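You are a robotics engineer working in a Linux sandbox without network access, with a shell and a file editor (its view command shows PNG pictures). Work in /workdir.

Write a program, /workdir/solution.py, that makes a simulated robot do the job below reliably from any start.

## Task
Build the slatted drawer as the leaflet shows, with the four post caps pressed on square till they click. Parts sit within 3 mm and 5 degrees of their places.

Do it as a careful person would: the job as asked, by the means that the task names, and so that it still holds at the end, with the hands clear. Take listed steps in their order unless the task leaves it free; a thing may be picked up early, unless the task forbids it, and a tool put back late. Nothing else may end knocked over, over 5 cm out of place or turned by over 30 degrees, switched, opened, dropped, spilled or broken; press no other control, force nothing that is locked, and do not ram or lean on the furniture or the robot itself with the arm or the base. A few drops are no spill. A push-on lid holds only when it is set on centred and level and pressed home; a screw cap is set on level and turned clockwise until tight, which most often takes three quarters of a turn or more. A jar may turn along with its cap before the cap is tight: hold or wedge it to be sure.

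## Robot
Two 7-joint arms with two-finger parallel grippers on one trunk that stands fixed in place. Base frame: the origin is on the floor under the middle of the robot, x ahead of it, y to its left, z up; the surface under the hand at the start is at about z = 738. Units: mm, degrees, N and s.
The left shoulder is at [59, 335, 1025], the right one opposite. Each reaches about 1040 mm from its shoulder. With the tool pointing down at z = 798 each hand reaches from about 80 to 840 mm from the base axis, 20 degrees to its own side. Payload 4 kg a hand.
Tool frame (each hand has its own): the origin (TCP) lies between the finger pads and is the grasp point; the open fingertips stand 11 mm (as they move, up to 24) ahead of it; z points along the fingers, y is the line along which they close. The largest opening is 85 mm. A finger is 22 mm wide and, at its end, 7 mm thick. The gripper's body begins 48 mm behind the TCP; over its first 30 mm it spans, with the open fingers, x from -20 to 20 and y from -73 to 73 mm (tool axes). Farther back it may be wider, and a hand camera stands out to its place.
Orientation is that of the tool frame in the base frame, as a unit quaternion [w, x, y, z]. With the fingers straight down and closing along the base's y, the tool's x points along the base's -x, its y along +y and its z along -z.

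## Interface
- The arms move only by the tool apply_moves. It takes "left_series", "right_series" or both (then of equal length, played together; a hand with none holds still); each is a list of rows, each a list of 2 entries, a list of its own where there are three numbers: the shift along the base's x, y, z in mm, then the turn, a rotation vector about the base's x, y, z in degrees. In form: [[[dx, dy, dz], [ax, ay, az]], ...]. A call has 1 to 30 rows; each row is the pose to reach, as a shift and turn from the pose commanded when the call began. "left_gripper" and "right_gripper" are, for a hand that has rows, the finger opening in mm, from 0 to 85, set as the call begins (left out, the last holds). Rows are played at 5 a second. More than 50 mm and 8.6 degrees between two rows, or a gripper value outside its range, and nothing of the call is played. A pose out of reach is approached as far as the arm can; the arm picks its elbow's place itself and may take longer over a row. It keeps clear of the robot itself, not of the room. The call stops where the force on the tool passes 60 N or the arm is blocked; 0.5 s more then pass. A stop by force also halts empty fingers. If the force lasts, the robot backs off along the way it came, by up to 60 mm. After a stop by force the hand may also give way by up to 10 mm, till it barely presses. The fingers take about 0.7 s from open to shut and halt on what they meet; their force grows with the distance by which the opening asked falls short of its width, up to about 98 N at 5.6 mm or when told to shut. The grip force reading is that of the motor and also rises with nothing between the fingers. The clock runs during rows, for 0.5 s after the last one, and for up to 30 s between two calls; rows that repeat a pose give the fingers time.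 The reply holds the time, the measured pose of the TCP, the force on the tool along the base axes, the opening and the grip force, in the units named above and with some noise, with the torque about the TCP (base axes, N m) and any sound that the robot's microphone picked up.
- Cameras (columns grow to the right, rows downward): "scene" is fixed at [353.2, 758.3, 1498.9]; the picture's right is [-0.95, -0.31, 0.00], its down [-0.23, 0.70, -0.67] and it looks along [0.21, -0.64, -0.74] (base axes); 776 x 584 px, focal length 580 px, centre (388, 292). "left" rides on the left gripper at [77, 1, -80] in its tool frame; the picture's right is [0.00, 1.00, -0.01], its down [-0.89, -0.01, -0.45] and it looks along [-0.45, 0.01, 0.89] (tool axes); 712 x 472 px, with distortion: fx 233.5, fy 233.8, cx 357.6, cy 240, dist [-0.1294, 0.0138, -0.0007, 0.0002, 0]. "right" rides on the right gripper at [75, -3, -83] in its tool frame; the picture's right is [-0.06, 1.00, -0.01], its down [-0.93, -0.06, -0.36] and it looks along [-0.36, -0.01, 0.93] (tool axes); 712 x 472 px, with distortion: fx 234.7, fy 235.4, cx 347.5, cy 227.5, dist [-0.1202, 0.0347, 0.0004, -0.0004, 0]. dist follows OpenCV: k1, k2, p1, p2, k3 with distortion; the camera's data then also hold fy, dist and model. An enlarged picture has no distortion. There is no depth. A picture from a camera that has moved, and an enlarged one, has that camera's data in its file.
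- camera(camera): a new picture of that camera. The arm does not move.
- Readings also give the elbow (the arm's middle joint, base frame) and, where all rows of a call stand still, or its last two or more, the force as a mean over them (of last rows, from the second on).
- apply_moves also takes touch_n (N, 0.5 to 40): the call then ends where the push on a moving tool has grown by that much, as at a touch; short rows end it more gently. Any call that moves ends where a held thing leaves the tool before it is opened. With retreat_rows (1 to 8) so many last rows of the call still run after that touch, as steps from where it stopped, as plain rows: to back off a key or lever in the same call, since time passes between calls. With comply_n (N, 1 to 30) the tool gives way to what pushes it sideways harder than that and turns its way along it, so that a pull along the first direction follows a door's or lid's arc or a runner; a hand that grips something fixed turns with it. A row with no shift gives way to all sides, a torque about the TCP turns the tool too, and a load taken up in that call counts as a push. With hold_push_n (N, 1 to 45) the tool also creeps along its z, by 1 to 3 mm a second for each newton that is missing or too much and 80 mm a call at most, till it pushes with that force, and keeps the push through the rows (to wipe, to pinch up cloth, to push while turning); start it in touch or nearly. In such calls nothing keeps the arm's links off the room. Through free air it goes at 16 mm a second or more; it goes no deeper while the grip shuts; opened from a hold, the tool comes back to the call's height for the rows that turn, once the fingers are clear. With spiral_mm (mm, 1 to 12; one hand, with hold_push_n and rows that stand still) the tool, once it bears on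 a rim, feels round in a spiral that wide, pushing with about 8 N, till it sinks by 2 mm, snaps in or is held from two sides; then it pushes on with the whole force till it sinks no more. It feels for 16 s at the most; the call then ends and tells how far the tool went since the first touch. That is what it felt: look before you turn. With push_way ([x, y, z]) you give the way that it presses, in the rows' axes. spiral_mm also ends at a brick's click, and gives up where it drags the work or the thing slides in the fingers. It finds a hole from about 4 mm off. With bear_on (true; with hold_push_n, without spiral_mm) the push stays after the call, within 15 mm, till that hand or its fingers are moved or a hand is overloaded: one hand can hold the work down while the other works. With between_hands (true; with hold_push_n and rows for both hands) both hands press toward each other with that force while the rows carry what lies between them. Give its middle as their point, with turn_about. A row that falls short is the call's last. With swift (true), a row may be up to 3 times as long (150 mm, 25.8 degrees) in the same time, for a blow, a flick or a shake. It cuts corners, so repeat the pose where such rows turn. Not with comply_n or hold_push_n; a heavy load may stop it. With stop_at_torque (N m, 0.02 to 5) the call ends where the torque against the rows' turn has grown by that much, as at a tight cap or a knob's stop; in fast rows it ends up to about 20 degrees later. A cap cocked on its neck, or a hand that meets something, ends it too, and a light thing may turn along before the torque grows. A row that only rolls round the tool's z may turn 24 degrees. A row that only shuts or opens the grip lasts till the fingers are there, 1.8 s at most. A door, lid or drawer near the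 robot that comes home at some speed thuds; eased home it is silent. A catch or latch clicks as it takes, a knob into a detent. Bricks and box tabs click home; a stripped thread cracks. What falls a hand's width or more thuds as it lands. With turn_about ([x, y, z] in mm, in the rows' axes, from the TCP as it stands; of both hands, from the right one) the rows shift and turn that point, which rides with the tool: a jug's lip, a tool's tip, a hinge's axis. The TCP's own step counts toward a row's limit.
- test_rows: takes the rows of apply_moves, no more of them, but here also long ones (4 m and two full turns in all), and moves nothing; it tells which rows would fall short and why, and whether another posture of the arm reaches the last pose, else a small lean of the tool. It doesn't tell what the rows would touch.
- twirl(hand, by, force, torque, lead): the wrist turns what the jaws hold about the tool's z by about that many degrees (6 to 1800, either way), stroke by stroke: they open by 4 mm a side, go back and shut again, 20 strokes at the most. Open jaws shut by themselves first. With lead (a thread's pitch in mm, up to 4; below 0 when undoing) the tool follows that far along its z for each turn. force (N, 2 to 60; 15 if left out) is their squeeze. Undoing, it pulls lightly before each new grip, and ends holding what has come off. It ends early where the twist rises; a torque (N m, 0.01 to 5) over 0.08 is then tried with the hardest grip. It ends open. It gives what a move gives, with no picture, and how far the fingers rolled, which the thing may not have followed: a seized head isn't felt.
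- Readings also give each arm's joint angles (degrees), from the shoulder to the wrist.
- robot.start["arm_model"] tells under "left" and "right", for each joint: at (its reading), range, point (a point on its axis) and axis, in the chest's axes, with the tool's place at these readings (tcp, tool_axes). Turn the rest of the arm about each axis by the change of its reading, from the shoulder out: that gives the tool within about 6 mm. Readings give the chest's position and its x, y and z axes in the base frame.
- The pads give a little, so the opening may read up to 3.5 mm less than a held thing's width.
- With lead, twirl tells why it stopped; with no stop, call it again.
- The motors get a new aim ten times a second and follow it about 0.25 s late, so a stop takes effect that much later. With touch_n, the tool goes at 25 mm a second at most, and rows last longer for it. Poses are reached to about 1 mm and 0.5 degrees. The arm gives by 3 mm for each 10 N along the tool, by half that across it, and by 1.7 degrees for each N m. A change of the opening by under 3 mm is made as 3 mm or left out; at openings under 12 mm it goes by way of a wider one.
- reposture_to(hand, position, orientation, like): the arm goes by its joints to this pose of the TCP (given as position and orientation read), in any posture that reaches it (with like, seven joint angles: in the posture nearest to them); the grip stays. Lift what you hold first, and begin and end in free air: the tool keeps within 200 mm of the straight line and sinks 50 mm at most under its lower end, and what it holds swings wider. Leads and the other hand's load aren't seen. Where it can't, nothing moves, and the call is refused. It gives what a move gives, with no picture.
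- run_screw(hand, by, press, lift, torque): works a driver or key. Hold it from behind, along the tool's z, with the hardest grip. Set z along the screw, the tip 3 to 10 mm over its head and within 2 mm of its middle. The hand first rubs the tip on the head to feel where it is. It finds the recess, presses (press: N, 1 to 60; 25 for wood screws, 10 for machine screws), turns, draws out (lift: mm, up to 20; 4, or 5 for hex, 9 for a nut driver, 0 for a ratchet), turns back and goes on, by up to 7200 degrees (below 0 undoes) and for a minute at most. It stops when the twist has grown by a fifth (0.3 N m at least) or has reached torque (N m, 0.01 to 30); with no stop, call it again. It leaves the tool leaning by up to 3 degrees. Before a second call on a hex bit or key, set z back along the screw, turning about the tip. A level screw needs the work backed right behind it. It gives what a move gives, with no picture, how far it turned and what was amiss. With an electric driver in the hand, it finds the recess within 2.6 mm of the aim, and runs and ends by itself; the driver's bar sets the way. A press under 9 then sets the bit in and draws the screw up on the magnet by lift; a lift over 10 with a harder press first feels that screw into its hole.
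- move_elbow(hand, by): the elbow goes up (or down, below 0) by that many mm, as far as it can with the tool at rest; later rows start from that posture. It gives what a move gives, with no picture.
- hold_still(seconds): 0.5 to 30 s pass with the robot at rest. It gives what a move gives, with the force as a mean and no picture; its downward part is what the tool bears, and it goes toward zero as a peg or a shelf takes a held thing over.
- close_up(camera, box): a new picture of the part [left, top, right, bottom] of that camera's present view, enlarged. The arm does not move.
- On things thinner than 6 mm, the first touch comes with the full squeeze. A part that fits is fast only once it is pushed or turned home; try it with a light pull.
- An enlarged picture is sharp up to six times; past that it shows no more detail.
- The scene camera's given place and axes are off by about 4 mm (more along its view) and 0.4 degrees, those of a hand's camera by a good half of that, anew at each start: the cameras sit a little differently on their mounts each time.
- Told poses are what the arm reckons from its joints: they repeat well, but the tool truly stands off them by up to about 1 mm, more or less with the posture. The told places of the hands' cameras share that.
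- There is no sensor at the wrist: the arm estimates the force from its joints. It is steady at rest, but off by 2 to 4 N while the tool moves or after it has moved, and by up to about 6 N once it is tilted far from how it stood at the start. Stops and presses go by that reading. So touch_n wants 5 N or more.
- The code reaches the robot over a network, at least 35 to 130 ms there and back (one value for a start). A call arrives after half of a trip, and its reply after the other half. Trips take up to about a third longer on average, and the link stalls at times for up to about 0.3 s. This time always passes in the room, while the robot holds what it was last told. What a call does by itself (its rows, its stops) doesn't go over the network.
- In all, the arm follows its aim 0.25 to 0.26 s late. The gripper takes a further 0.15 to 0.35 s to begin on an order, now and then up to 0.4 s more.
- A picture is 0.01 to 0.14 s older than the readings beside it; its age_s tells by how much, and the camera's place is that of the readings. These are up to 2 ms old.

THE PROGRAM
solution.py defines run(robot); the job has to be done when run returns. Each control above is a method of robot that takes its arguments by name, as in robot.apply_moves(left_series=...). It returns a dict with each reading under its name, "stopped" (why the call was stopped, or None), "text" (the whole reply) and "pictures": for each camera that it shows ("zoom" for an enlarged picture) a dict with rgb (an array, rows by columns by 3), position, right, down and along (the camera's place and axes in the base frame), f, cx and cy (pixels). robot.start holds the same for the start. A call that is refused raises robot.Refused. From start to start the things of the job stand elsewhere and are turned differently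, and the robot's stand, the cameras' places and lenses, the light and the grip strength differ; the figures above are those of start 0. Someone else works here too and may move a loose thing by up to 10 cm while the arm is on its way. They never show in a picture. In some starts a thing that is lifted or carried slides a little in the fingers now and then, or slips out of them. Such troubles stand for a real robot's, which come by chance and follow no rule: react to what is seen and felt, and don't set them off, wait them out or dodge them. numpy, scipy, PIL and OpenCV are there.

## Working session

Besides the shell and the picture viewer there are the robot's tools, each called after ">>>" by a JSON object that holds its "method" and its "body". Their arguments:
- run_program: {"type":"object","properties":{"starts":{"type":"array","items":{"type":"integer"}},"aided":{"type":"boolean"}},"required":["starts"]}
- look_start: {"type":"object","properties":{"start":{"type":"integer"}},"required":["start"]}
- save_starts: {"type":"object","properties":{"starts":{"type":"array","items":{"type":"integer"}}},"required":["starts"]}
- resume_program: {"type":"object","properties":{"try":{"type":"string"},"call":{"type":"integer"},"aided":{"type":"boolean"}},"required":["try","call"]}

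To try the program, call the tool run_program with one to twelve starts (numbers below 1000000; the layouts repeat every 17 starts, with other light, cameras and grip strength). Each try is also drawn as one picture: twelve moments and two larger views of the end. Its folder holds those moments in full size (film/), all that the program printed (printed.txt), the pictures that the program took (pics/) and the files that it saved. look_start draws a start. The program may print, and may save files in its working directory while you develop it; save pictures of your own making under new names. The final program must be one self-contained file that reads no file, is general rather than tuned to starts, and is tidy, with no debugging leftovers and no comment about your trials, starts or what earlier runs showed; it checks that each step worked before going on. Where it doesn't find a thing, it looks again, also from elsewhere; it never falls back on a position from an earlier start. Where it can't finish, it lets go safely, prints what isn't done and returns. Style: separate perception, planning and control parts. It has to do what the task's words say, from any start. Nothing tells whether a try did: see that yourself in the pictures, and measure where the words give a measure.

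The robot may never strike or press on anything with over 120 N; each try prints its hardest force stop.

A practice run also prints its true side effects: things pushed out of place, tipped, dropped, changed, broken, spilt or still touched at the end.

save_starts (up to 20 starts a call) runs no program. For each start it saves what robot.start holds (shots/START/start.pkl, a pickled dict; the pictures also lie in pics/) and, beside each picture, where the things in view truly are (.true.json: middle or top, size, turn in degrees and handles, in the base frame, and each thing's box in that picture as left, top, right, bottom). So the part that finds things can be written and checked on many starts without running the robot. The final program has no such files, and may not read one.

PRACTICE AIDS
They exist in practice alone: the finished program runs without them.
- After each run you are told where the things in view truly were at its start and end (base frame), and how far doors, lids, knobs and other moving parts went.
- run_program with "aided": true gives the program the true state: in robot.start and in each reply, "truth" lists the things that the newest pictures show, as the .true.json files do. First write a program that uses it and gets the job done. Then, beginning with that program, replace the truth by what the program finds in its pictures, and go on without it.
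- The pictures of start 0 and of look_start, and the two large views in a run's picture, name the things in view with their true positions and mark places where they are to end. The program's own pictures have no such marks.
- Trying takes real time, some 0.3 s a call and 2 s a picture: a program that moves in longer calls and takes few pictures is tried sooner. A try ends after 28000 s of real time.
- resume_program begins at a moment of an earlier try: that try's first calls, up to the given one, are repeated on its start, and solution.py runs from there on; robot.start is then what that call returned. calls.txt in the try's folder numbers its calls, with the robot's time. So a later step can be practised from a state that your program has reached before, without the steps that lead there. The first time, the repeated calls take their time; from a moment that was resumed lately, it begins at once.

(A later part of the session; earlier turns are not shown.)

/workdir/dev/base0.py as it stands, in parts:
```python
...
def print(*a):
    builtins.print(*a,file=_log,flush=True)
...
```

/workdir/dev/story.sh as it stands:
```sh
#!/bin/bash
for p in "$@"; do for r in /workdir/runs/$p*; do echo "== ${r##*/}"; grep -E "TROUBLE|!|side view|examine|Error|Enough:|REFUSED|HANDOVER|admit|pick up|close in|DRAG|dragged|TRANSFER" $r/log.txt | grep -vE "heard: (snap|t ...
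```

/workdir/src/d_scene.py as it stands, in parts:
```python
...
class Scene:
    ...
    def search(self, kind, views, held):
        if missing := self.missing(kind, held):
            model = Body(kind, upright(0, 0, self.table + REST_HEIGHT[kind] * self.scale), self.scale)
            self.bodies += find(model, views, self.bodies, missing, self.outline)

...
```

>>> {"method": "run_program", "body": {"starts": [1012,1013,375,376,377,378,379,380,381,382], "aided": true}}

```text
start 1012: the program ran to its end; ended at 871 s after 447 calls; force stops 0; side effects: none; picture: runs/054_start1012/film.png
truly, at the start (base frame, mm): drawer bottom middle [572.0, 83.0, 746.0], turned -96.0 degrees; corner post middle [604.0, -214.0, 798.0], turned 127.0 degrees; corner post middle [637.0, -259.0, 798.0], turned 34.0 degrees; corner post middle [670.0, -305.0, 798.0], turned 122.0 degrees; corner post middle [704.0, -351.0, 798.0], turned 132.0 degrees; long slat middle [409.0, 439.0, 771.0], turned 81.0 degrees; long slat middle [442.0, 434.0, 771.0], turned 81.0 degrees; long slat middle [475.0, 429.0, 771.0], turned 81.0 degrees; long slat middle [508.0, 424.0, 771.0], turned 81.0 degrees; short slat middle [612.0, 401.0, 771.0], turned 77.0 degrees; short slat middle [644.0, 394.0, 771.0], turned 77.0 degrees; short slat middle [677.0, 386.0, 771.0], turned -104.0 degrees; short slat middle [709.0, 379.0, 771.0], turned 77.0 degrees; divider middle [741.0, 372.0, 795.0], turned 77.0 degrees; post cap middle [678.0, -19.0, 744.0], turned -102.0 degrees; post cap middle [440.0, -238.0, 744.0], turned 63.0 degrees
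truly, at the end (base frame, mm): drawer bottom middle [573.0, 83.0, 746.0], turned -96.0 degrees; corner post middle [652.0, 187.0, 796.0], turned 174.0 degrees; corner post middle [629.0, -36.0, 796.0], turned 84.0 degrees; corner post middle [493.0, -22.0, 796.0], turned -6.0 degrees; corner post middle [516.0, 201.0, 796.0], turned -96.0 degrees; long slat middle [640.0, 75.0, 821.0], turned 84.0 degrees; long slat middle [640.0, 76.0, 777.0], turned 84.0 degrees; long slat middle [505.0, 90.0, 777.0], turned -96.0 degrees; long slat middle [505.0, 90.0, 821.0], turned -96.0 degrees; short slat middle [561.0, -29.0, 777.0], turned 174.0 degrees; short slat middle [584.0, 195.0, 777.0], turned 174.0 degrees; short slat middle [584.0, 194.0, 821.0], turned -6.0 degrees; short slat middle [561.0, -29.0, 821.0], turned 174.0 degrees; divider middle [573.0, 83.0, 786.0], turned 174.0 degrees; post cap middle [629.0, -36.0, 850.0], turned -96.0 degrees; post cap middle [516.0, 201.0, 850.0], turned 84.0 degrees
The drawer is built, and all four caps have clicked.

start 1013: the program ran to its end; ended at 868 s after 442 calls; force stops 0; side effects: none; picture: runs/054_start1013/film.png
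truly, at the start (base frame, mm): drawer bottom middle [583.0, 39.0, 746.0], turned -102.0 degrees; corner post middle [639.0, -201.0, 796.0], turned -19.0 degrees; corner post middle [625.0, -254.0, 796.0], turned -15.0 degrees; corner post middle [611.0, -306.0, 796.0], turned 159.0 degrees; corner post middle [596.0, -359.0, 796.0], turned -99.0 degrees; long slat middle [382.0, 342.0, 770.0], turned 82.0 degrees; long slat middle [414.0, 338.0, 770.0], turned 82.0 degrees; long slat middle [446.0, 333.0, 770.0], turned 82.0 degrees; long slat middle [477.0, 329.0, 770.0], turned 82.0 degrees; short slat middle [600.0, 335.0, 770.0], turned 97.0 degrees; short slat middle [632.0, 339.0, 770.0], turned 97.0 degrees; short slat middle [664.0, 343.0, 770.0], turned 97.0 degrees; short slat middle [695.0, 346.0, 770.0], turned 97.0 degrees; divider middle [727.0, 350.0, 793.0], turned 97.0 degrees; post cap middle [434.0, 76.0, 744.0], turned -145.0 degrees; post cap middle [739.0, -440.0, 744.0], turned 173.0 degrees
truly, at the end (base frame, mm): drawer bottom middle [580.0, 39.0, 746.0], turned -102.0 degrees; corner post middle [493.0, -53.0, 794.0], turned -12.0 degrees; corner post middle [539.0, 159.0, 794.0], turned -102.0 degrees; corner post middle [668.0, 130.0, 794.0], turned 168.0 degrees; corner post middle [622.0, -81.0, 794.0], turned 78.0 degrees; long slat middle [516.0, 53.0, 818.0], turned 78.0 degrees; long slat middle [645.0, 25.0, 818.0], turned 77.0 degrees; long slat middle [516.0, 53.0, 776.0], turned 78.0 degrees; long slat middle [645.0, 24.0, 776.0], turned 78.0 degrees; short slat middle [604.0, 144.0, 776.0], turned 167.0 degrees; short slat middle [557.0, -67.0, 776.0], turned 167.0 degrees; short slat middle [557.0, -67.0, 818.0],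 turned 167.0 degrees; short slat middle [604.0, 144.0, 818.0], turned 167.0 degrees; divider middle [580.0, 39.0, 784.0], turned 167.0 degrees; post cap middle [668.0, 130.0, 846.0], turned -103.0 degrees; post cap middle [493.0, -53.0, 846.0], turned 168.0 degrees
The drawer is built, and all four caps have clicked.

start 375: the program ran to its end; ended at 874 s after 430 calls; force stops 0; side effects: none; picture: runs/054_start375/film.png
truly, at the start (base frame, mm): drawer bottom middle [581.0, 165.0, 746.0], turned -70.0 degrees; corner post middle [488.0, 8.0, 796.0], turned 11.0 degrees; corner post middle [498.0, -46.0, 796.0], turned -164.0 degrees; corner post middle [508.0, -99.0, 796.0], turned 6.0 degrees; corner post middle [518.0, -153.0, 796.0], turned 106.0 degrees; long slat middle [383.0, 415.0, 769.0], turned 104.0 degrees; long slat middle [414.0, 423.0, 769.0], turned 104.0 degrees; long slat middle [445.0, 431.0, 769.0], turned 104.0 degrees; long slat middle [475.0, 438.0, 769.0], turned -76.0 degrees; short slat middle [598.0, 427.0, 769.0], turned 96.0 degrees; short slat middle [630.0, 430.0, 769.0], turned 96.0 degrees; short slat middle [661.0, 433.0, 769.0], turned 96.0 degrees; short slat middle [693.0, 436.0, 769.0], turned 96.0 degrees; divider middle [726.0, 426.0, 793.0], turned 96.0 degrees; post cap middle [423.0, 184.0, 744.0], turned -98.0 degrees; post cap middle [607.0, -162.0, 744.0], turned 21.0 degrees
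truly, at the end (base frame, mm): drawer bottom middle [581.0, 164.0, 746.0], turned -70.0 degrees; corner post middle [681.0, 85.0, 794.0], turned 110.0 degrees; corner post middle [482.0, 243.0, 794.0], turned -70.0 degrees; corner post middle [557.0, 40.0, 794.0], turned 20.0 degrees; corner post middle [606.0, 288.0, 794.0], turned -160.0 degrees; long slat middle [643.0, 187.0, 817.0], turned 110.0 degrees; long slat middle [519.0, 142.0, 817.0], turned 110.0 degrees; long slat middle [519.0, 141.0, 775.0], turned -70.0 degrees; long slat middle [643.0, 187.0, 775.0], turned -70.0 degrees; short slat middle [619.0, 63.0, 775.0], turned -160.0 degrees; short slat middle [544.0, 266.0, 775.0], turned -160.0 degrees; short slat middle [619.0, 63.0, 817.0], turned -160.0 degrees; short slat middle [543.0, 266.0, 817.0], turned -160.0 degrees; divider middle [581.0, 164.0, 784.0], turned -160.0 degrees; post cap middle [482.0, 243.0, 846.0], turned -70.0 degrees; post cap middle [557.0, 40.0, 846.0], turned 110.0 degrees
The drawer is built, and all four caps have clicked.

start 376: the program ran to its end; ended at 1129 s after 562 calls; force stops 0; side effects: none; picture: runs/054_start376/film.png
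truly, at the start (base frame, mm): drawer bottom middle [443.0, 229.0, 745.0], turned -73.0 degrees; corner post middle [592.0, 51.0, 802.0], turned 178.0 degrees; corner post middle [594.0, -11.0, 802.0], turned 6.0 degrees; corner post middle [597.0, -73.0, 802.0], turned 2.0 degrees; corner post middle [599.0, -135.0, 802.0], turned 92.0 degrees; long slat middle [313.0, 510.0, 772.0], turned 89.0 degrees; long slat middle [350.0, 509.0, 772.0], turned 89.0 degrees; long slat middle [386.0, 509.0, 772.0], turned 89.0 degrees; long slat middle [423.0, 509.0, 772.0], turned 89.0 degrees; short slat middle [542.0, 537.0, 772.0], turned -47.0 degrees; short slat middle [568.0, 562.0, 772.0], turned 134.0 degrees; short slat middle [595.0, 587.0, 772.0], turned 134.0 degrees; short slat middle [621.0, 612.0, 772.0], turned 134.0 degrees; divider middle [647.0, 638.0, 799.0], turned 134.0 degrees; post cap middle [660.0, 174.0, 742.0], turned 105.0 degrees; post cap middle [747.0, -45.0, 742.0], turned -153.0 degrees
truly, at the end (base frame, mm): drawer bottom middle [443.0, 229.0, 745.0], turned -73.0 degrees; corner post middle [551.0, 134.0, 800.0], turned 107.0 degrees; corner post middle [478.0, 369.0, 800.0], turned -163.0 degrees; corner post middle [334.0, 324.0, 800.0], turned -73.0 degrees; corner post middle [407.0, 89.0, 800.0], turned 17.0 degrees; long slat middle [515.0, 252.0, 827.0], turned -73.0 degrees; long slat middle [371.0, 207.0, 827.0], turned -73.0 degrees; long slat middle [515.0, 252.0, 778.0], turned -73.0 degrees; long slat middle [371.0, 206.0, 778.0], turned -73.0 degrees; short slat middle [406.0, 347.0, 778.0], turned 17.0 degrees; short slat middle [480.0, 111.0, 778.0], turned -163.0 degrees; short slat middle [407.0, 347.0, 827.0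], turned -163.0 degrees; short slat middle [480.0, 111.0, 827.0], turned -163.0 degrees; divider middle [442.0, 229.0, 788.0], turned -163.0 degrees; post cap middle [478.0, 369.0, 859.0], turned -162.0 degrees; post cap middle [334.0, 324.0, 859.0], turned -73.0 degrees
The drawer is built, and all four caps have clicked.

start 377: the program ran to its end; ended at 885 s after 443 calls; force stops 0; side effects: none; picture: runs/054_start377/film.png
truly, at the start (base frame, mm): drawer bottom middle [597.0, 38.0, 756.0], turned 5.0 degrees; corner post middle [621.0, -107.0, 810.0], turned 10.0 degrees; corner post middle [626.0, -166.0, 810.0], turned -86.0 degrees; corner post middle [630.0, -224.0, 810.0], turned -171.0 degrees; corner post middle [635.0, -283.0, 810.0], turned 8.0 degrees; long slat middle [414.0, 276.0, 782.0], turned 95.0 degrees; long slat middle [449.0, 279.0, 782.0], turned 95.0 degrees; long slat middle [483.0, 281.0, 782.0], turned 95.0 degrees; long slat middle [517.0, 284.0, 782.0], turned 95.0 degrees; short slat middle [587.0, 333.0, 782.0], turned 89.0 degrees; short slat middle [622.0, 332.0, 782.0], turned 88.0 degrees; short slat middle [656.0, 331.0, 782.0], turned 88.0 degrees; short slat middle [690.0, 329.0, 782.0], turned 88.0 degrees; divider middle [725.0, 328.0, 807.0], turned 88.0 degrees; post cap middle [515.0, -159.0, 754.0], turned 58.0 degrees; post cap middle [769.0, -247.0, 754.0], turned 49.0 degrees
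truly, at the end (base frame, mm): drawer bottom middle [595.0, 38.0, 756.0], turned 5.0 degrees; corner post middle [717.0, -23.0, 808.0], turned 95.0 degrees; corner post middle [706.0, 118.0, 808.0], turned -175.0 degrees; corner post middle [485.0, -42.0, 808.0], turned 5.0 degrees; corner post middle [473.0, 99.0, 808.0], turned -87.0 degrees; long slat middle [591.0, 109.0, 833.0], turned 5.0 degrees; long slat middle [601.0, -33.0, 788.0], turned 5.0 degrees; long slat middle [590.0, 109.0, 788.0], turned 5.0 degrees; long slat middle [601.0, -33.0, 833.0], turned 5.0 degrees; short slat middle [712.0, 48.0, 788.0], turned 94.0 degrees; short slat middle [479.0, 28.0, 788.0], turned 95.0 degrees; short slat middle [479.0, 27.0, 833.0], turned 95.0 degrees; short slat middle [712.0, 47.0, 833.0], turned 94.0 degrees; divider middle [595.0, 38.0, 797.0], turned 95.0 degrees; post cap middle [707.0, 118.0, 864.0], turned 4.0 degrees; post cap middle [717.0, -23.0, 864.0], turned 5.0 degrees
The drawer is built, and all four caps have clicked.

start 378: the program ran to its end; ended at 905 s after 446 calls; force stops 0; side effects: none; picture: runs/054_start378/film.png
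truly, at the start (base frame, mm): drawer bottom middle [390.0, -53.0, 752.0], turned -92.0 degrees; corner post middle [492.0, -258.0, 809.0], turned -13.0 degrees; corner post middle [478.0, -318.0, 809.0], turned -103.0 degrees; corner post middle [464.0, -377.0, 809.0], turned 171.0 degrees; corner post middle [449.0, -437.0, 809.0], turned -16.0 degrees; long slat middle [319.0, 236.0, 779.0], turned 85.0 degrees; long slat middle [355.0, 233.0, 779.0], turned 85.0 degrees; long slat middle [391.0, 230.0, 779.0], turned -95.0 degrees; long slat middle [427.0, 226.0, 779.0], turned 85.0 degrees; short slat middle [519.0, 246.0, 779.0], turned 82.0 degrees; short slat middle [554.0, 241.0, 779.0], turned 82.0 degrees; short slat middle [590.0, 235.0, 779.0], turned 82.0 degrees; short slat middle [626.0, 230.0, 779.0], turned 82.0 degrees; divider middle [661.0, 225.0, 806.0], turned 82.0 degrees; post cap middle [302.0, -359.0, 750.0], turned 94.0 degrees; post cap middle [257.0, -265.0, 750.0], turned -178.0 degrees
truly, at the end (base frame, mm): drawer bottom middle [391.0, -53.0, 752.0], turned -92.0 degrees; corner post middle [313.0, -172.0, 807.0], turned -2.0 degrees; corner post middle [320.0, 72.0, 807.0], turned -92.0 degrees; corner post middle [469.0, 67.0, 807.0], turned 178.0 degrees; corner post middle [461.0, -177.0, 807.0], turned 88.0 degrees; long slat middle [317.0, -50.0, 833.0], turned 88.0 degrees; long slat middle [465.0, -55.0, 786.0], turned 88.0 degrees; long slat middle [316.0, -50.0, 786.0], turned -92.0 degrees; long slat middle [465.0, -55.0, 833.0], turned 88.0 degrees; short slat middle [395.0, 70.0, 786.0], turned 178.0 degrees; short slat middle [387.0, -175.0, 786.0], turned 178.0 degrees; short slat middle [387.0, -175.0,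 833.0], turned 178.0 degrees; short slat middle [395.0, 69.0, 833.0], turned 178.0 degrees; divider middle [391.0, -53.0, 795.0], turned 178.0 degrees; post cap middle [469.0, 67.0, 865.0], turned 88.0 degrees; post cap middle [313.0, -172.0, 865.0], turned -92.0 degrees
The drawer is built, and all four caps have clicked.

start 379: the program ran to its end; ended at 1044 s after 528 calls; force stops 0; side effects: none; picture: runs/054_start379/film.png
truly, at the start (base frame, mm): drawer bottom middle [519.0, 167.0, 739.0], turned -83.0 degrees; corner post middle [518.0, -40.0, 792.0], turned 4.0 degrees; corner post middle [522.0, -97.0, 792.0], turned -80.0 degrees; corner post middle [526.0, -154.0, 792.0], turned -82.0 degrees; corner post middle [530.0, -212.0, 792.0], turned 7.0 degrees; long slat middle [354.0, 484.0, 765.0], turned 74.0 degrees; long slat middle [386.0, 475.0, 765.0], turned 74.0 degrees; long slat middle [419.0, 466.0, 765.0], turned 74.0 degrees; long slat middle [451.0, 457.0, 765.0], turned 74.0 degrees; short slat middle [555.0, 474.0, 765.0], turned 85.0 degrees; short slat middle [588.0, 471.0, 765.0], turned 86.0 degrees; short slat middle [622.0, 469.0, 765.0], turned 86.0 degrees; short slat middle [656.0, 467.0, 765.0], turned 86.0 degrees; divider middle [689.0, 465.0, 789.0], turned 86.0 degrees; post cap middle [513.0, -294.0, 737.0], turned -133.0 degrees; post cap middle [682.0, 112.0, 737.0], turned -88.0 degrees
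truly, at the end (base frame, mm): drawer bottom middle [529.0, 169.0, 739.0], turned -83.0 degrees; corner post middle [612.0, 65.0, 790.0], turned 96.0 degrees; corner post middle [446.0, 274.0, 790.0], turned -83.0 degrees; corner post middle [584.0, 291.0, 790.0], turned -173.0 degrees; corner post middle [475.0, 48.0, 790.0], turned 7.0 degrees; long slat middle [461.0, 162.0, 815.0], turned -83.0 degrees; long slat middle [598.0, 179.0, 815.0], turned -83.0 degrees; long slat middle [598.0, 178.0, 770.0], turned -83.0 degrees; long slat middle [460.0, 161.0, 770.0], turned -83.0 degrees; short slat middle [543.0, 57.0, 770.0], turned -173.0 degrees; short slat middle [516.0, 283.0, 770.0], turned -173.0 degrees; short slat middle [543.0, 57.0, 815.0], turned -173.0 degrees; short slat middle [516.0, 283.0, 815.0], turned -173.0 degrees; divider middle [529.0, 169.0, 779.0], turned -173.0 degrees; post cap middle [475.0, 48.0, 845.0], turned -174.0 degrees; post cap middle [584.0, 291.0, 845.0], turned 7.0 degrees
The drawer is built, and all four caps have clicked.

start 380: the program ran to its end; ended at 912 s after 463 calls; force stops 0; side effects: none; picture: runs/054_start380/film.png
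truly, at the start (base frame, mm): drawer bottom middle [582.0, -73.0, 757.0], turned 170.0 degrees; corner post middle [490.0, -245.0, 809.0], turned -32.0 degrees; corner post middle [461.0, -293.0, 809.0], turned -122.0 degrees; corner post middle [431.0, -340.0, 809.0], turned -116.0 degrees; corner post middle [402.0, -387.0, 809.0], turned -127.0 degrees; long slat middle [375.0, 209.0, 782.0], turned 78.0 degrees; long slat middle [407.0, 202.0, 782.0], turned 78.0 degrees; long slat middle [439.0, 195.0, 782.0], turned 78.0 degrees; long slat middle [476.0, 210.0, 782.0], turned 78.0 degrees; short slat middle [590.0, 227.0, 782.0], turned 105.0 degrees; short slat middle [622.0, 235.0, 782.0], turned 105.0 degrees; short slat middle [653.0, 244.0, 782.0], turned 105.0 degrees; short slat middle [685.0, 253.0, 782.0], turned 105.0 degrees; divider middle [716.0, 261.0, 806.0], turned 105.0 degrees; post cap middle [301.0, -437.0, 756.0], turned -114.0 degrees; post cap middle [318.0, -77.0, 756.0], turned -170.0 degrees
truly, at the end (base frame, mm): drawer bottom middle [580.0, -73.0, 757.0], turned 169.0 degrees; corner post middle [459.0, -119.0, 807.0], turned -11.0 degrees; corner post middle [484.0, 14.0, 807.0], turned -101.0 degrees; corner post middle [676.0, -159.0, 807.0], turned 79.0 degrees; corner post middle [701.0, -27.0, 807.0], turned 169.0 degrees; long slat middle [593.0, -7.0, 831.0], turned -11.0 degrees; long slat middle [568.0, -139.0, 788.0], turned -10.0 degrees; long slat middle [568.0, -139.0, 831.0], turned -10.0 degrees; long slat middle [592.0, -6.0, 788.0], turned 170.0 degrees; short slat middle [689.0, -93.0, 788.0], turned 80.0 degrees; short slat middle [472.0, -52.0, 788.0], turned 80.0 degrees; short slat middle [471.0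, -52.0, 831.0], turned 80.0 degrees; short slat middle [689.0, -93.0, 831.0], turned 80.0 degrees; divider middle [580.0, -72.0, 796.0], turned 80.0 degrees; post cap middle [701.0, -27.0, 860.0], turned 80.0 degrees; post cap middle [459.0, -119.0, 860.0], turned 79.0 degrees
The drawer is built, and all four caps have clicked.

start 381: the program ran to its end; ended at 885 s after 437 calls; force stops 0; side effects: none; picture: runs/054_start381/film.png
truly, at the start (base frame, mm): drawer bottom middle [564.0, 72.0, 753.0], turned 97.0 degrees; corner post middle [568.0, -106.0, 803.0], turned -7.0 degrees; corner post middle [558.0, -159.0, 803.0], turned -101.0 degrees; corner post middle [547.0, -213.0, 803.0], turned -103.0 degrees; corner post middle [537.0, -266.0, 803.0], turned -105.0 degrees; long slat middle [483.0, 373.0, 777.0], turned 68.0 degrees; long slat middle [512.0, 361.0, 777.0], turned 68.0 degrees; long slat middle [542.0, 349.0, 777.0], turned 68.0 degrees; long slat middle [572.0, 337.0, 777.0], turned 68.0 degrees; short slat middle [676.0, 318.0, 777.0], turned -66.0 degrees; short slat middle [705.0, 331.0, 777.0], turned 114.0 degrees; short slat middle [734.0, 344.0, 777.0], turned 114.0 degrees; short slat middle [763.0, 357.0, 777.0], turned 114.0 degrees; divider middle [792.0, 371.0, 800.0], turned -66.0 degrees; post cap middle [411.0, -118.0, 751.0], turned -154.0 degrees; post cap middle [327.0, -92.0, 751.0], turned -93.0 degrees
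truly, at the end (base frame, mm): drawer bottom middle [564.0, 72.0, 753.0], turned 97.0 degrees; corner post middle [616.0, 188.0, 801.0], turned -172.0 degrees; corner post middle [644.0, -27.0, 801.0], turned 97.0 degrees; corner post middle [485.0, 170.0, 801.0], turned -83.0 degrees; corner post middle [514.0, -44.0, 801.0], turned 7.0 degrees; long slat middle [499.0, 63.0, 825.0], turned -83.0 degrees; long slat middle [630.0, 80.0, 782.0], turned -83.0 degrees; long slat middle [499.0, 63.0, 782.0], turned -83.0 degrees; long slat middle [630.0, 80.0, 825.0], turned -82.0 degrees; short slat middle [579.0, -36.0, 782.0], turned 7.0 degrees; short slat middle [551.0, 179.0, 782.0], turned -173.0 degrees; short slat middle [551.0, 179.0, 825.0], turned -173.0 degrees; short slat middle [579.0, -36.0, 825.0], turned -172.0 degrees; divider middle [564.0, 72.0, 791.0], turned 7.0 degrees; post cap middle [616.0, 188.0, 853.0], turned -82.0 degrees; post cap middle [514.0, -44.0, 853.0], turned -172.0 degrees
The drawer is built, and all four caps have clicked.

start 382: the program ran to its end; ended at 905 s after 432 calls; force stops 0; side effects: none; picture: runs/054_start382/film.png
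truly, at the start (base frame, mm): drawer bottom middle [435.0, 106.0, 740.0], turned -180.0 degrees; corner post middle [478.0, -82.0, 794.0], turned 40.0 degrees; corner post middle [516.0, -127.0, 794.0], turned 135.0 degrees; corner post middle [554.0, -172.0, 794.0], turned 37.0 degrees; corner post middle [591.0, -217.0, 794.0], turned 134.0 degrees; long slat middle [308.0, 368.0, 766.0], turned 66.0 degrees; long slat middle [340.0, 354.0, 766.0], turned 66.0 degrees; long slat middle [372.0, 340.0, 766.0], turned 66.0 degrees; long slat middle [403.0, 327.0, 766.0], turned 66.0 degrees; short slat middle [515.0, 356.0, 766.0], turned 68.0 degrees; short slat middle [547.0, 343.0, 766.0], turned 68.0 degrees; short slat middle [578.0, 330.0, 766.0], turned 68.0 degrees; short slat middle [610.0, 317.0, 766.0], turned 68.0 degrees; divider middle [642.0, 304.0, 791.0], turned 68.0 degrees; post cap middle [407.0, -115.0, 738.0], turned -108.0 degrees; post cap middle [313.0, -217.0, 738.0], turned -90.0 degrees
truly, at the end (base frame, mm): drawer bottom middle [434.0, 106.0, 740.0], turned 180.0 degrees; corner post middle [551.0, 176.0, 792.0], turned 180.0 degrees; corner post middle [551.0, 34.0, 792.0], turned 90.0 degrees; corner post middle [317.0, 35.0, 792.0], turned 0.0 degrees; corner post middle [318.0, 178.0, 792.0], turned -90.0 degrees; long slat middle [435.0, 177.0, 817.0], turned 0.0 degrees; long slat middle [434.0, 34.0, 817.0], turned 0.0 degrees; long slat middle [435.0, 177.0, 772.0], turned 0.0 degrees; long slat middle [434.0, 34.0, 772.0], turned 0.0 degrees; short slat middle [317.0, 106.0, 772.0], turned -90.0 degrees; short slat middle [551.0, 105.0, 772.0], turned -90.0 degrees; short slat middle [551.0, 106.0, 817.0], turned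 -90.0 degrees; short slat middle [317.0, 107.0, 817.0], turned -90.0 degrees; divider middle [434.0, 106.0, 781.0], turned -90.0 degrees; post cap middle [551.0, 176.0, 848.0], turned -90.0 degrees; post cap middle [551.0, 34.0, 848.0], turned -91.0 degrees
The drawer is built, and all four caps have clicked.
```

```bash
cd /workdir && N=14 dev/story.sh 054; grep -h END runs/054*/log.txt | cut -c12-120; cat > dev/along.py <<'E'
import re,glob,sys,collections,numpy as np
D=collections.defaultdict(list)
for p in sys.argv[1:]:
  for f in glob.glob(f'runs/{p}*/log.txt'):
    for l in open(f):
        m=re.search(r'came along\? (\D+) ([\d.]+) ([\d.]+) (-?\d+)',l)
        if m: D[m[1]].append((float(m[2]),float(m[3])*(int(m[4])>12),f.split('/')[1],l.split()[0]))
for k,v in D.items(): print(k,len(v),'min rest',min(v),'max hang',max(v,key=lambda x:x[1]),'max diff',round(max(b-a for a,b,*_ in v),2))
E
python3 dev/along.py 054
```

```text
== 054_start1012
 57   93.4 TRANSFER corner post left tilt 20 cost 6.6 seat [116. -71.   0.]
 73  135.7 TRANSFER corner post right tilt 10 cost 2.3 seat [116.  71.   0.]
 90  167.6 TRANSFER corner post right tilt 0 cost 1.3 seat [-116.   71.    0.]
105  193.5 TRANSFER corner post right tilt 0 cost 0.8 seat [-116.  -71.    0.]
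141  262.0 TRANSFER post cap right tilt 0 cost 5.5 stopover [ 700. -160.  737.]
155  290.7 TRANSFER short slat left tilt 0 cost 2.8 seat [116.   0.   0.]
171  324.1 TRANSFER short slat left tilt 0 cost 2.6 seat [-116.    0.    0.]
186  354.7 TRANSFER long slat left tilt 0 cost 2.5 seat [  0. -71.   0.]
201  384.5 TRANSFER long slat left tilt 0 cost 2.5 seat [ 0. 71.  0.]
234  451.7 TRANSFER divider left tilt 0 cost 1.3 stopover [ 0. 68. 28.]
249  482.1 TRANSFER long slat left tilt 0 cost 2.9 seat [  0. -71.  45.]
263  506.9 TRANSFER short slat left tilt 0 cost 2.7 seat [-116.    0.   45.]
278  536.1 TRANSFER short slat left tilt 0 cost 2.6 seat [116.   0.  45.]
292  562.1 TRANSFER long slat left tilt 0 cost 2.5 seat [ 0. 71. 45.]
== 054_start1013
 57   92.4 TRANSFER corner post right tilt 20 cost 7.1 seat [116. -71.   0.]
 73  137.1 TRANSFER corner post right tilt 0 cost 1.6 seat [116.  71.   0.]
 91  167.2 TRANSFER corner post right tilt 0 cost 0.8 seat [-116.  -71.    0.]
107  194.8 TRANSFER corner post right tilt 0 cost 0.8 seat [-116.   71.    0.]
141  258.6 TRANSFER short slat left tilt 0 cost 2.8 seat [116.   0.   0.]
157  293.5 TRANSFER short slat left tilt 0 cost 2.8 seat [-116.    0.    0.]
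172  324.7 TRANSFER long slat left tilt 0 cost 2.8 seat [ 0. 71.  0.]
192  369.2   side view 0.97 [1.1 1.7 5.9 | 0.4 -0.0 -0.8]
192  369.2   examine 0.0 [-0.0 -4.2 -4.2 | 0.0 0.0 0.0]  err(-0.3 -0.3 0.2, -0.0 tilt 45)
201  389.3 TRANSFER long slat left tilt 0 cost 2.7 seat [  0. -71.   0.]
234  457.4 TRANSFER divider left tilt 0 cost 0.8 stopover [ 0. 68. 28.]
249  490.6 TRANSFER long slat left tilt 0 cost 3.7 seat [ 0. 71. 45.]
263  514.7 TRANSFER long slat left tilt 0 cost 3.1 seat [  0. -71.  45.]
277  541.3 TRANSFER short slat left tilt 0 cost 3.0 seat [-116.    0.   45.]
== 054_start375
 57   99.7 TRANSFER corner post left tilt 0 cost 0.9 seat [116. -71.   0.]
 72  142.9 TRANSFER corner post left tilt 0 cost 0.9 seat [116.  71.   0.]
 87  168.7 TRANSFER corner post left tilt 0 cost 0.8 seat [-116.  -71.    0.]
105  200.6 TRANSFER corner post left tilt 0 cost 0.8 seat [-116.   71.    0.]
138  263.4 TRANSFER short slat left tilt 0 cost 2.6 seat [-116.    0.    0.]
154  302.5 TRANSFER short slat left tilt 0 cost 2.6 seat [116.   0.   0.]
169  336.3 TRANSFER long slat left tilt 0 cost 2.6 seat [  0. -71.   0.]
184  366.2 TRANSFER long slat left tilt 0 cost 2.6 seat [ 0. 71.  0.]
217  438.6 TRANSFER divider left tilt 0 cost 0.8 stopover [ 0. 68. 28.]
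232  472.7 TRANSFER long slat left tilt 0 cost 3.5 seat [  0. -71.  45.]
246  501.2 TRANSFER long slat left tilt 0 cost 3.0 seat [ 0. 71. 45.]
260  528.2 TRANSFER short slat left tilt 0 cost 2.7 seat [-116.    0.   45.]
274  556.5 TRANSFER short slat left tilt 0 cost 2.5 seat [116.   0.  45.]
306  625.6 TRANSFER divider left tilt 0 cost 0.8 seat [0. 0. 0.]
== 054_start376
 60  106.2 TRANSFER corner post right tilt 10 cost 2.2 seat [116.  71.   0.]
 75  146.5 TRANSFER corner post right tilt 0 cost 0.8 seat [-116.  -71.    0.]
 91  172.5 TRANSFER corner post left tilt 0 cost 0.8 seat [116. -71.   0.]
109  207.0 TRANSFER corner post right tilt 0 cost 0.8 seat [-116.   71.    0.]
145  279.4 TRANSFER short slat left tilt 0 cost 2.9 seat [116.   0.   0.]
162  318.3 TRANSFER long slat left tilt 0 cost 2.8 seat [ 0. 71.  0.]
177  350.8 TRANSFER short slat left tilt 0 cost 2.5 seat [-116.    0.    0.]
192  381.1 TRANSFER long slat left tilt 0 cost 2.5 seat [  0. -71.   0.]
213  429.7   side view 0.99 [0.5 0.9 5.4 | -0.2 -0.3 -0.6]
213  429.7   examine 0.0 [-0.0 -3.9 -3.8 | 0.0 0.0 0.0]  err(0.0 0.0 0.2, -0.0 tilt 45)
241  490.9 TRANSFER divider left tilt 0 cost 0.8 stopover [ 0. 68. 28.]
256  518.8 TRANSFER long slat left tilt 0 cost 3.4 seat [  0. -71.  45.]
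270  549.1 TRANSFER long slat left tilt 0 cost 2.9 seat [ 0. 71. 45.]
284  579.0 TRANSFER short slat left tilt 0 cost 2.3 seat [116.   0.  45.]
== 054_start377
 57   96.8 TRANSFER corner post left tilt 20 cost 7.8 seat [116.  71.   0.]
 72  139.1 TRANSFER corner post right tilt 10 cost 2.5 seat [116. -71.   0.]
 88  170.4 TRANSFER corner post right tilt 0 cost 0.8 seat [-116.  -71.    0.]
104  198.3 TRANSFER corner post right tilt 0 cost 0.8 seat [-116.   71.    0.]
137  262.9 TRANSFER short slat left tilt 10 cost 5.8 seat [116.   0.   0.]
153  300.6 TRANSFER short slat left tilt 0 cost 2.9 seat [-116.    0.    0.]
168  331.6 TRANSFER long slat left tilt 0 cost 2.6 seat [ 0. 71.  0.]
184  365.8 TRANSFER long slat left tilt 0 cost 2.5 seat [  0. -71.   0.]
216  434.1 TRANSFER divider left tilt 0 cost 0.8 stopover [ 0. 68. 28.]
231  466.5 TRANSFER short slat left tilt 10 cost 5.5 seat [116.   0.  45.]
246  495.8 TRANSFER short slat left tilt 0 cost 2.7 seat [-116.    0.   45.]
260  522.0 TRANSFER long slat left tilt 0 cost 2.7 seat [ 0. 71. 45.]
274  550.8 TRANSFER long slat left tilt 0 cost 2.6 seat [  0. -71.  45.]
305  614.9 TRANSFER divider left tilt 0 cost 0.8 seat [0. 0. 0.]
== 054_start378
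 57   98.4 TRANSFER corner post right tilt 0 cost 2.0 seat [-116.   71.    0.]
 73  142.9 TRANSFER corner post right tilt 0 cost 0.8 seat [-116.  -71.    0.]
 89  171.7 TRANSFER corner post right tilt 0 cost 0.8 seat [116. -71.   0.]
107  203.3 TRANSFER corner post right tilt 0 cost 0.8 seat [116.  71.   0.]
140  268.6 TRANSFER post cap right tilt -10 cost 5.8 stopover [ 380. -340.  743.]
154  299.3 TRANSFER short slat left tilt 0 cost 2.5 seat [116.   0.   0.]
170  334.9 TRANSFER short slat left tilt 0 cost 2.5 seat [-116.    0.    0.]
185  367.4 TRANSFER long slat right tilt 0 cost 2.3 seat [  0. -71.   0.]
201  404.3 TRANSFER long slat right tilt 0 cost 2.3 seat [ 0. 71.  0.]
234  473.1 TRANSFER divider left tilt 0 cost 0.8 stopover [ 0. 68. 28.]
249  504.4 TRANSFER long slat right tilt 0 cost 2.3 seat [ 0. 71. 45.]
264  538.0 TRANSFER long slat left tilt 0 cost 2.3 seat [  0. -71.  45.]
279  567.3 TRANSFER short slat left tilt 0 cost 2.2 seat [116.   0.  45.]
293  593.3 TRANSFER short slat left tilt 0 cost 2.2 seat [-116.    0.   45.]
== 054_start379
 58   99.0 TRANSFER corner post left tilt 0 cost 0.8 seat [116.  71.   0.]
 73  150.9 TRANSFER corner post left tilt 0 cost 0.8 seat [-116.  -71.    0.]
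 88  175.4 TRANSFER corner post right tilt 0 cost 0.8 seat [-116.   71.    0.]
105  205.4 TROUBLE no corner post can be taken to its place
139  245.6 TRANSFER corner post left tilt 0 cost 0.8 seat [116. -71.   0.]
172  315.1 TRANSFER long slat left tilt 0 cost 3.0 seat [  0. -71.   0.]
188  356.3 TRANSFER long slat left tilt 0 cost 2.6 seat [ 0. 71.  0.]
203  390.5 TRANSFER short slat left tilt 0 cost 2.4 seat [116.   0.   0.]
218  420.2 TRANSFER short slat left tilt 0 cost 2.4 seat [-116.    0.    0.]
250  489.2 TRANSFER divider left tilt 0 cost 0.8 stopover [ 0. 68. 28.]
265  520.0 TRANSFER long slat left tilt 0 cost 3.5 seat [ 0. 71. 45.]
279  547.5 TRANSFER long slat left tilt 0 cost 3.1 seat [  0. -71.  45.]
293  577.4 TRANSFER short slat left tilt 0 cost 2.4 seat [-116.    0.   45.]
307  603.2 TRANSFER short slat left tilt 0 cost 2.4 seat [116.   0.  45.]
== 054_start380
 56   90.9 TRANSFER corner post right tilt 10 cost 2.2 seat [-116.  -71.    0.]
 72  138.0 TRANSFER corner post right tilt 0 cost 1.1 seat [-116.   71.    0.]
 88  166.7 TRANSFER corner post right tilt 0 cost 0.8 seat [116.  71.   0.]
103  187.9 TRANSFER corner post right tilt 0 cost 0.8 seat [116. -71.   0.]
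136  252.2 TRANSFER short slat left tilt 0 cost 14.2 stopover [116.   0.   0.]
152  288.0 TRANSFER long slat right tilt 0 cost 2.5 seat [ 0. 71.  0.]
168  324.0 TRANSFER long slat left tilt 0 cost 2.5 seat [  0. -71.   0.]
184  357.8 TRANSFER short slat right tilt 0 cost 1.4 seat [-116.    0.    0.]
201  393.6   side view 0.94 [-4.3 1.0 -0.1 | -0.0 -0.6 1.4]
201  393.6   examine 0.0 [-4.4 -0.1 0.1 | -0.0 0.5 0.4]  err(0.1 0.3 -0.9, 0.4 tilt 45)
210  414.3 TRANSFER short slat left tilt 0 cost 2.6 seat [116.   0.   0.]
243  480.7 TRANSFER divider left tilt 0 cost 0.8 stopover [ 0. 68. 28.]
258  509.9 TRANSFER short slat left tilt 0 cost 13.8 stopover [116.   0.  45.]
272  534.5 TRANSFER long slat right tilt 0 cost 2.6 seat [  0. -71.  45.]
== 054_start381
 57   94.9 TRANSFER corner post right tilt 0 cost 1.1 seat [-116.   71.    0.]
 74  147.6 TRANSFER corner post left tilt 0 cost 1.0 seat [116. -71.   0.]
 91  181.2 TRANSFER corner post right tilt 0 cost 0.9 seat [-116.  -71.    0.]
109  215.3 TRANSFER corner post right tilt 0 cost 0.8 seat [116.  71.   0.]
142  280.2 TRANSFER short slat left tilt 0 cost 2.7 seat [-116.    0.    0.]
158  316.9 TRANSFER short slat left tilt 0 cost 2.7 seat [116.   0.   0.]
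173  347.1 TRANSFER long slat left tilt 0 cost 2.7 seat [ 0. 71.  0.]
188  378.7 TRANSFER long slat left tilt 0 cost 2.6 seat [  0. -71.   0.]
220  447.9 TRANSFER divider left tilt -20 cost 8.1 stopover [ 0. 68. 28.]
236  480.6 TRANSFER short slat left tilt 10 cost 3.9 seat [-116.    0.   45.]
250  509.0 TRANSFER short slat left tilt 0 cost 3.1 seat [116.   0.  45.]
264  534.5 TRANSFER long slat left tilt 0 cost 2.7 seat [ 0. 71. 45.]
276  560.1   side view 0.94 [-0.4 -0.2 -0.3 | 0.2 0.2 -0.2]
276  560.1   examine 0.0 [0.0 0.2 0.2 | 0.0 0.0 0.0]  err(-0.8 0.1 -0.1, -0.1 tilt 45)
== 054_start382
 57   98.5 TRANSFER corner post left tilt 0 cost 0.8 seat [116. -71.   0.]
 74  147.4 TRANSFER corner post right tilt 0 cost 0.8 seat [-116.   71.    0.]
 90  179.2 TRANSFER corner post left tilt 0 cost 0.8 seat [116.  71.   0.]
106  212.6 TRANSFER corner post right tilt 0 cost 0.8 seat [-116.  -71.    0.]
140  281.3 TRANSFER long slat left tilt 0 cost 3.6 seat [ 0. 71.  0.]
156  320.6 TRANSFER long slat left tilt 0 cost 3.1 seat [  0. -71.   0.]
171  350.9 TRANSFER short slat left tilt 0 cost 3.1 seat [-116.    0.    0.]
186  383.1 TRANSFER short slat left tilt 0 cost 2.4 seat [116.   0.   0.]
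218  453.3 TRANSFER divider left tilt 0 cost 0.8 stopover [ 0. 68. 28.]
233  483.9 TRANSFER long slat right tilt 10 cost 3.9 seat [ 0. 71. 45.]
248  518.3 TRANSFER long slat right tilt 10 cost 3.7 seat [  0. -71.  45.]
262  544.2 TRANSFER short slat left tilt 0 cost 2.4 seat [-116.    0.   45.]
278  581.9 TRANSFER short slat left tilt 0 cost 2.3 seat [116.   0.  45.]
309  647.8 TRANSFER divider left tilt 0 cost 0.8 seat [0. 0. 0.]
END cpu 57 n=15 worst shift 1.9 long slat yaw 0 corner post tilt 0 corner post
END cpu 66 n=15 worst shift 2.1 short slat yaw 1 long slat tilt 0 corner post
END cpu 70 n=15 worst shift 1.9 corner post yaw 0 corner post tilt 0 corner post
END cpu 78 n=15 worst shift 1.7 corner post yaw 1 post cap tilt 0 corner post
END cpu 62 n=15 worst shift 2.4 long slat yaw 2 corner post tilt 1 corner post
END cpu 58 n=15 worst shift 1.8 corner post yaw 0 corner post tilt 0 corner post
END cpu 91 n=15 worst shift 2.3 long slat yaw 1 corner post tilt 0 corner post
END cpu 60 n=15 worst shift 2.1 corner post yaw 1 long slat tilt 0 corner post
END cpu 61 n=15 worst shift 3.0 corner post yaw 1 corner post tilt 0 corner post
END cpu 54 n=15 worst shift 1.9 corner post yaw 1 post cap tilt 0 corner post
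post holder corner post 40 min rest (0.88, 0.47, '054_start379', '98') max hang (1.0, 0.67, '054_start381', '100') max diff -0.25
short rack short slat 40 min rest (0.87, 0.53, '054_start382', '271') max hang (0.96, 0.58, '054_start377', '145') max diff -0.34
long rack long slat 40 min rest (0.87, 0.61, '054_start378', '257') max hang (0.87, 0.61, '054_start378', '257') max diff -0.26
short rack divider 20 min rest (0.73, 0.45, '054_start380', '355') max hang (0.91, 0.56, '054_start381', '323') max diff -0.28
drawer bottom long slat 2 min rest (0.89, 0.2, '054_start1013', '189') max hang (0.89, 0.37, '054_start376', '209') max diff -0.52
drawer bottom short slat 2 min rest (0.92, 0.5, '054_start380', '308') max hang (0.92, 0.5, '054_start380', '308') max diff -0.42
drawer bottom post cap 2 min rest (0.79, 0.65, '054_start377', '412') max hang (0.79, 0.65, '054_start377', '412') max diff -0.14
drawer bottom divider 1 min rest (0.39, 0.38, '054_start379', '354') max hang (0.39, 0.38, '054_start379', '354') max diff -0.01
```

```bash
cd /workdir && sed -i 's/|dragged|TRANSFER"/|dragged${T:+|TRANSFER}"/' dev/story.sh && N=20 dev/story.sh 054_start379 054_start376 054_start377; sed -n 1,32p runs/054_start379/log.txt | cut -c1-150
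```

```text
== 054_start379
105  205.4 TROUBLE no corner post can be taken to its place
357  712.3   side view 0.98 [-2.8 -0.9 -2.8 | 0.1 14.9 -0.9]
357  712.3   examine 0.0 [5.5 2.7 2.7 | -0.0 -10.5 10.6]  err(-0.2 1.1 -0.3, 0.8 tilt 47)
417  840.1 TROUBLE a post cap is not where it was seen
459  911.0   admit post cap 0.99 0 err(1.4 -0.4 0.0, 0.5 tilt 0)
== 054_start376
213  429.7   side view 0.99 [0.5 0.9 5.4 | -0.2 -0.3 -0.6]
213  429.7   examine 0.0 [-0.0 -3.9 -3.8 | 0.0 0.0 0.0]  err(0.0 0.0 0.2, -0.0 tilt 45)
314  633.6   side view 0.97 [0.0 1.1 -0.9 | 0.0 1.0 -0.7]
314  633.6   examine 0.0 [-0.0 0.6 0.6 | 0.0 0.0 0.0]  err(-0.1 0.2 0.5, -0.9 tilt 45)
324  653.1   side view 0.94 [0.1 1.1 0.4 | -0.0 1.7 -0.8]
324  653.1   examine 0.0 [0.4 -0.2 -0.2 | 0.0 -1.2 1.2]  err(0.2 -0.0 0.9, 0.1 tilt 45)
334  672.4   side view 0.95 [-0.3 1.0 0.2 | -0.0 0.5 -0.7]
334  672.4   examine 0.0 [0.0 -0.2 -0.2 | 0.0 0.0 0.0]  err(0.1 0.1 0.2, -0.8 tilt 45)
370  750.1    ! apply_moves stopped in row 6 (left hand): the held thing left the tool
371  751.4 TROUBLE a divider slipped out of the left hand
415  818.9   admit divider 0.88 84 err(-0.2 0.4 -2.1, -0.2 tilt 85)
415  818.9   pick up divider left 4.9 legs 1 width 80 lean 9 11
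419  832.9   close in divider 1.0 [0.0 -0.1 0.1 | -1.3 -0.5 0.3] err(-0.3 -0.2 1.7, -0.1 tilt 85) 
426  847.5   side view 0.81 [0.0 -0.0 -1.1 | 0.1 1.8 0.2]
426  847.5   examine 0.0 [0.6 -0.3 -0.5 | 0.5 -1.2 1.3]  err(0.0 -1.0 -0.3, -0.1 tilt 135)
426  847.5 HANDOVER divider left [ 674.    5. 1012.] 93
432  861.1   close in divider 0.98 [-0.1 -0.1 2.8 | 0.1 -0.6 -0.1] err(-0.2 0.6 2.0, 0.2 tilt 61) 
442  883.8   side view 1.0 [-0.1 0.8 -1.9 | 0.3 0.4 0.2]
442  883.8   examine 0.0 [-0.3 -1.3 1.3 | 0.0 0.0 0.0]  err(0.0 -0.2 -0.2, 0.0 tilt 46)
== 054_start377
 36   45.9 find drawer bottom [520. 170. 756.] 97 0.92
 36   45.9 find drawer bottom [520. 170. 756.] 97 0.91
 36   45.9 find drawer bottom [520. 170. 756.] 97 0.96
 36   45.9 find drawer bottom [520. 170. 756.] 97 0.96
 36   45.9 find drawer bottom [520. 170. 756.] 97 0.89
 36   45.9 leaflet [776.  -4. 729.] 0.81
 58   99.0 calibration start 0.9867 [ 5.202e+02  1.678e+02  7.478e+02 -0.000e+00  1.400e+00 -1.000e+00
 -3.700e+00 -2.500e+00 -3.000e-01  1.700e+00] top 747.8
 58   99.0 calibration 0.9878 730.1 0.96 [1.7 1.2 -3.5 | 0.4 0.0 -0.1] [-1.2 -0.8 1.3 | -0.1 -0.3 0.0] err(0.3 0.5 -0.5, -0.3 tilt 0) ['true 0.9884 [7
 58   99.0 find corner post [ 530. -210.  839.] 0 0.88 0.88 [0.2 0.2]
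 58   99.0 find corner post [ 530. -210.  839.] 90 0.82 0.81 [0.2 0.2]
 58   99.0 find corner post [ 530. -210.  839.] 180 0.72 0.68 [0.2 0.2]
 58   99.0 find corner post [ 530. -210.  839.] 270 0.78 0.74 [0.2 0.2]
 58   99.0 find corner post [520. -42. 839.] 20 0.94 0.92 [0.1 0.2]
 58   99.0 find corner post [520. -42. 839.] 110 0.82 0.82 [0.2 0.1]
 58   99.0 find corner post [520. -42. 839.] 200 0.74 0.73 [0.1 0.2]
 58   99.0 find corner post [520. -42. 839.] 290 0.86 0.85 [0.2 0.1]
 58   99.0 find corner post [ 528. -156.  839.] 50 0.5 0.49 [0.2 0.2]
 58   99.0 find corner post [ 528. -156.  839.] 140 0.52 0.51 [0.2 0.2]
 58   99.0 find corner post [ 528. -156.  839.] 230 0.57 0.57 [0.2 0.2]
 58   99.0 find corner post [ 528. -156.  839.] 320 0.55 0.55 [0.2 0.2]
 58   99.0 find corner post [524. -98. 839.] 30 0.8 0.79 [0.2 0.2]
 58   99.0 find corner post [524. -98. 839.] 120 0.7 0.69 [0.2 0.2]
 58   99.0 find corner post [524. -98. 839.] 210 0.79 0.78 [0.2 0.2]
 58   99.0 find corner post [524. -98. 839.] 300 0.9 0.9 [0.2 0.2]
 58   99.0 find corner post [778.   2. 839.] 10 0.18 0.17 [0.4 0.2]
 58   99.0 find corner post [778.   2. 839.] 100 0.15 0.12 [0.2 0.4]
 58   99.0 find corner post [778.   2. 839.] 190 0.17 0.15 [0.4 0.2]
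 58   99.0 find corner post [778.   2. 839.] 280 0.2 0.17 [0.2 0.4]
 58   99.0 find corner post [ 812. -150.  839.] 0 0.3 0.23 [0.5 0.3]
 58   99.0 find corner post [ 812. -150.  839.] 90 0.29 0.29 [0.2 0.4]
 58   99.0 find corner post [ 812. -150.  839.] 180 0.16 0.15 [0.4 0.3]
```

```bash
cd /workdir && awk '$1>=298 && $1<=345' runs/054_start376/log.txt | grep -v "^   " | cut -c1-170; cat runs/054*/log.txt runs/04[34]*/log.txt| grep "sunk" | awk '{k=$4" "$5; if($4=="divider"){k=$4; n=$5$6} else n=$6$7; print k,n}' | sort | uniq -c
```

```text
298  604.6   track drawer bottom 0.82 0.74 [-0.1 -0.5 -1.5 | 0.1 -0.0 -0.0] [0.1 0.1 0.1] 
298  604.6   confirm short slat 0.93 0.92 0.5 0.2 err(-0.2 -0.7 -1.1, 0.1 tilt 0) 
298  604.6 TRANSFER short slat left tilt 0 cost 2.2 seat [-116.    0.   45.]
300  608.4   track short rack 0.91 0.84 [0.1 0.2 -0.5 | 0.0 0.0 0.0] [0.1 0.1 0.1] 
300  608.4   lengthwise 1.27=0.86/0.55@-19.2 1.29=0.89/0.55@-14.8 3.74=0.95/0.93@-0.1 3.90=0.95/0.94@-0.1 3.76=0.95/0.95@-0.1 1.56=0.84/0.11@13.5 1.64=0.84/0.18@14.3
300  608.4   pinpoint short slat 0.95 0.94 [0.1 -0.1 -0.0 | -0.0 0.0 -0.0] [0.3 0.1] err(-0.1 0.1 -0.1, -0.3 tilt 0) 
303  614.1   gripped 8.4 8.5 61.3 [-2.0, 0.7, 1.3]
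305  616.3   came along? short rack short slat 0.89 0.43 28 
307  620.9   load short slat 0.99 [-0.2 -0.2 0.0 | 0.0 1.1 -0.1]
307  620.9   track drawer bottom 0.82 0.77 [0.1 -1.0 -0.6 | -0.4 0.2 0.3] [0.1 0.1 0.1] 
309  624.2   sunk short slat (0, 0) [1.2] to 48.3 [1.2 0.4] [-0.6, 0.0, 1.3]
310  625.5   sunk short slat (0, 0) [1.2] to 47.7 [ 0.4 -0.2] [-0.8, 0.1, 0.0]
314  633.6   lengthwise 0.92=0.62/0.45@-14.1 0.92=0.62/0.45@-14.1 3.79=0.97/0.97@-0.0 3.94=0.97/0.97@-0.0 3.79=0.97/0.97@-0.0 0.76=0.63/0.28@16.0 0.76=0.63/0.28@16.0
314  633.6   side view [0.22 0.21 0.21 0.3  0.97 0.97 0.97 0.35 0.28 0.17 0.2 ] 0.97 [0.0 1.1 -0.9 | 0.0 1.0 -0.7]
314  633.6   examine 0.0 [-0.0 0.6 0.6 | 0.0 0.0 0.0]  err(-0.1 0.2 0.5, -0.9 tilt 45)
317  640.4   load short slat 1.0 [0.3 0.1 0.8 | 0.1 2.2 0.0]
317  640.4   track drawer bottom 0.82 0.79 [-0.1 0.2 -0.3 | -0.2 0.1 0.0] [0.1 0.1 0.1] 
319  643.8   sunk short slat (0, 0) [1.2] to 48.5 [ 0.7 -0.4] [-0.4, 1.7, 1.7]
320  645.0   sunk short slat (0, 0) [1.2] to 48.0 [ 0.8 -0.4] [0.0, 2.0, -0.3]
324  653.1   lengthwise 0.95=0.64/0.47@-14.0 0.95=0.64/0.47@-14.0 3.70=0.94/0.94@-0.0 3.85=0.94/0.94@-0.0 3.70=0.94/0.94@-0.0 0.84=0.65/0.34@14.7 0.67=0.61/0.21@16.0
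324  653.1   side view [0.26 0.2  0.19 0.3  0.42 0.94 0.94 0.35 0.22 0.17 0.14] 0.94 [0.1 1.1 0.4 | -0.0 1.7 -0.8]
324  653.1   examine 0.0 [0.4 -0.2 -0.2 | 0.0 -1.2 1.2]  err(0.2 -0.0 0.9, 0.1 tilt 45)
327  659.9   load short slat 1.0 [-0.2 -0.1 0.0 | 0.0 0.4 -0.1]
327  659.9   track drawer bottom 0.82 0.77 [0.1 0.1 -0.5 | -0.1 0.0 -0.0] [0.1 0.1 0.1] 
329  663.2   sunk short slat (1.5, 0) [1.2] to 48.8 [-0.  -0.1] [-0.7, 0.4, -0.2]
330  664.4   sunk short slat (1.5, 0) [1.2] to 48.6 [ 1.  -0.2] [-1.2, -0.2, 1.0]
334  672.4   lengthwise 0.95=0.63/0.47@-14.1 0.95=0.63/0.47@-14.0 3.71=0.95/0.95@-0.0 3.86=0.95/0.95@-0.0 3.71=0.95/0.95@-0.0 0.83=0.65/0.33@14.7 0.83=0.65/0.33@14.7
334  672.4   side view [0.19 0.27 0.23 0.28 0.95 0.95 0.94 0.36 0.29 0.16 0.19] 0.95 [-0.3 1.0 0.2 | -0.0 0.5 -0.7]
334  672.4   examine 0.0 [0.0 -0.2 -0.2 | 0.0 0.0 0.0]  err(0.1 0.1 0.2, -0.8 tilt 45)
337  679.1   load short slat 0.99 [-0.6 0.2 0.1 | 0.1 0.9 0.0]
337  679.1   track drawer bottom 0.83 0.77 [-0.1 -0.5 -0.9 | 0.0 -0.1 0.0] [0.1 0.1 0.1] 
339  685.8   sunk short slat (-1.5, 0) [1.2] to -0.5 [-0.4 -0. ] [-1.2, -0.2, 0.4]
342  688.7   track drawer bottom 0.81 0.77 [0.1 0.3 -1.5 | 0.0 0.0 -0.1] [0.1 0.1 0.1] 
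342  688.7   confirm short slat 0.91 0.59 0.5 0.0 err(1.1 0.1 -0.7, 0.5 tilt 0) 
    142 corner post (0,0)
     52 divider (0,0)
    104 long slat (0,0)
     30 post cap (-1.5,0)
     25 post cap (-3,0)
     30 post cap (0,-1.5)
     25 post cap (0,-3)
    165 post cap (0,0)
     30 post cap (0,1.5)
     25 post cap (0,3)
     30 post cap (1.5,0)
     25 post cap (3,0)
      1 short slat (-1.5,0)
    104 short slat (0,0)
      2 short slat (1.5,0)
```

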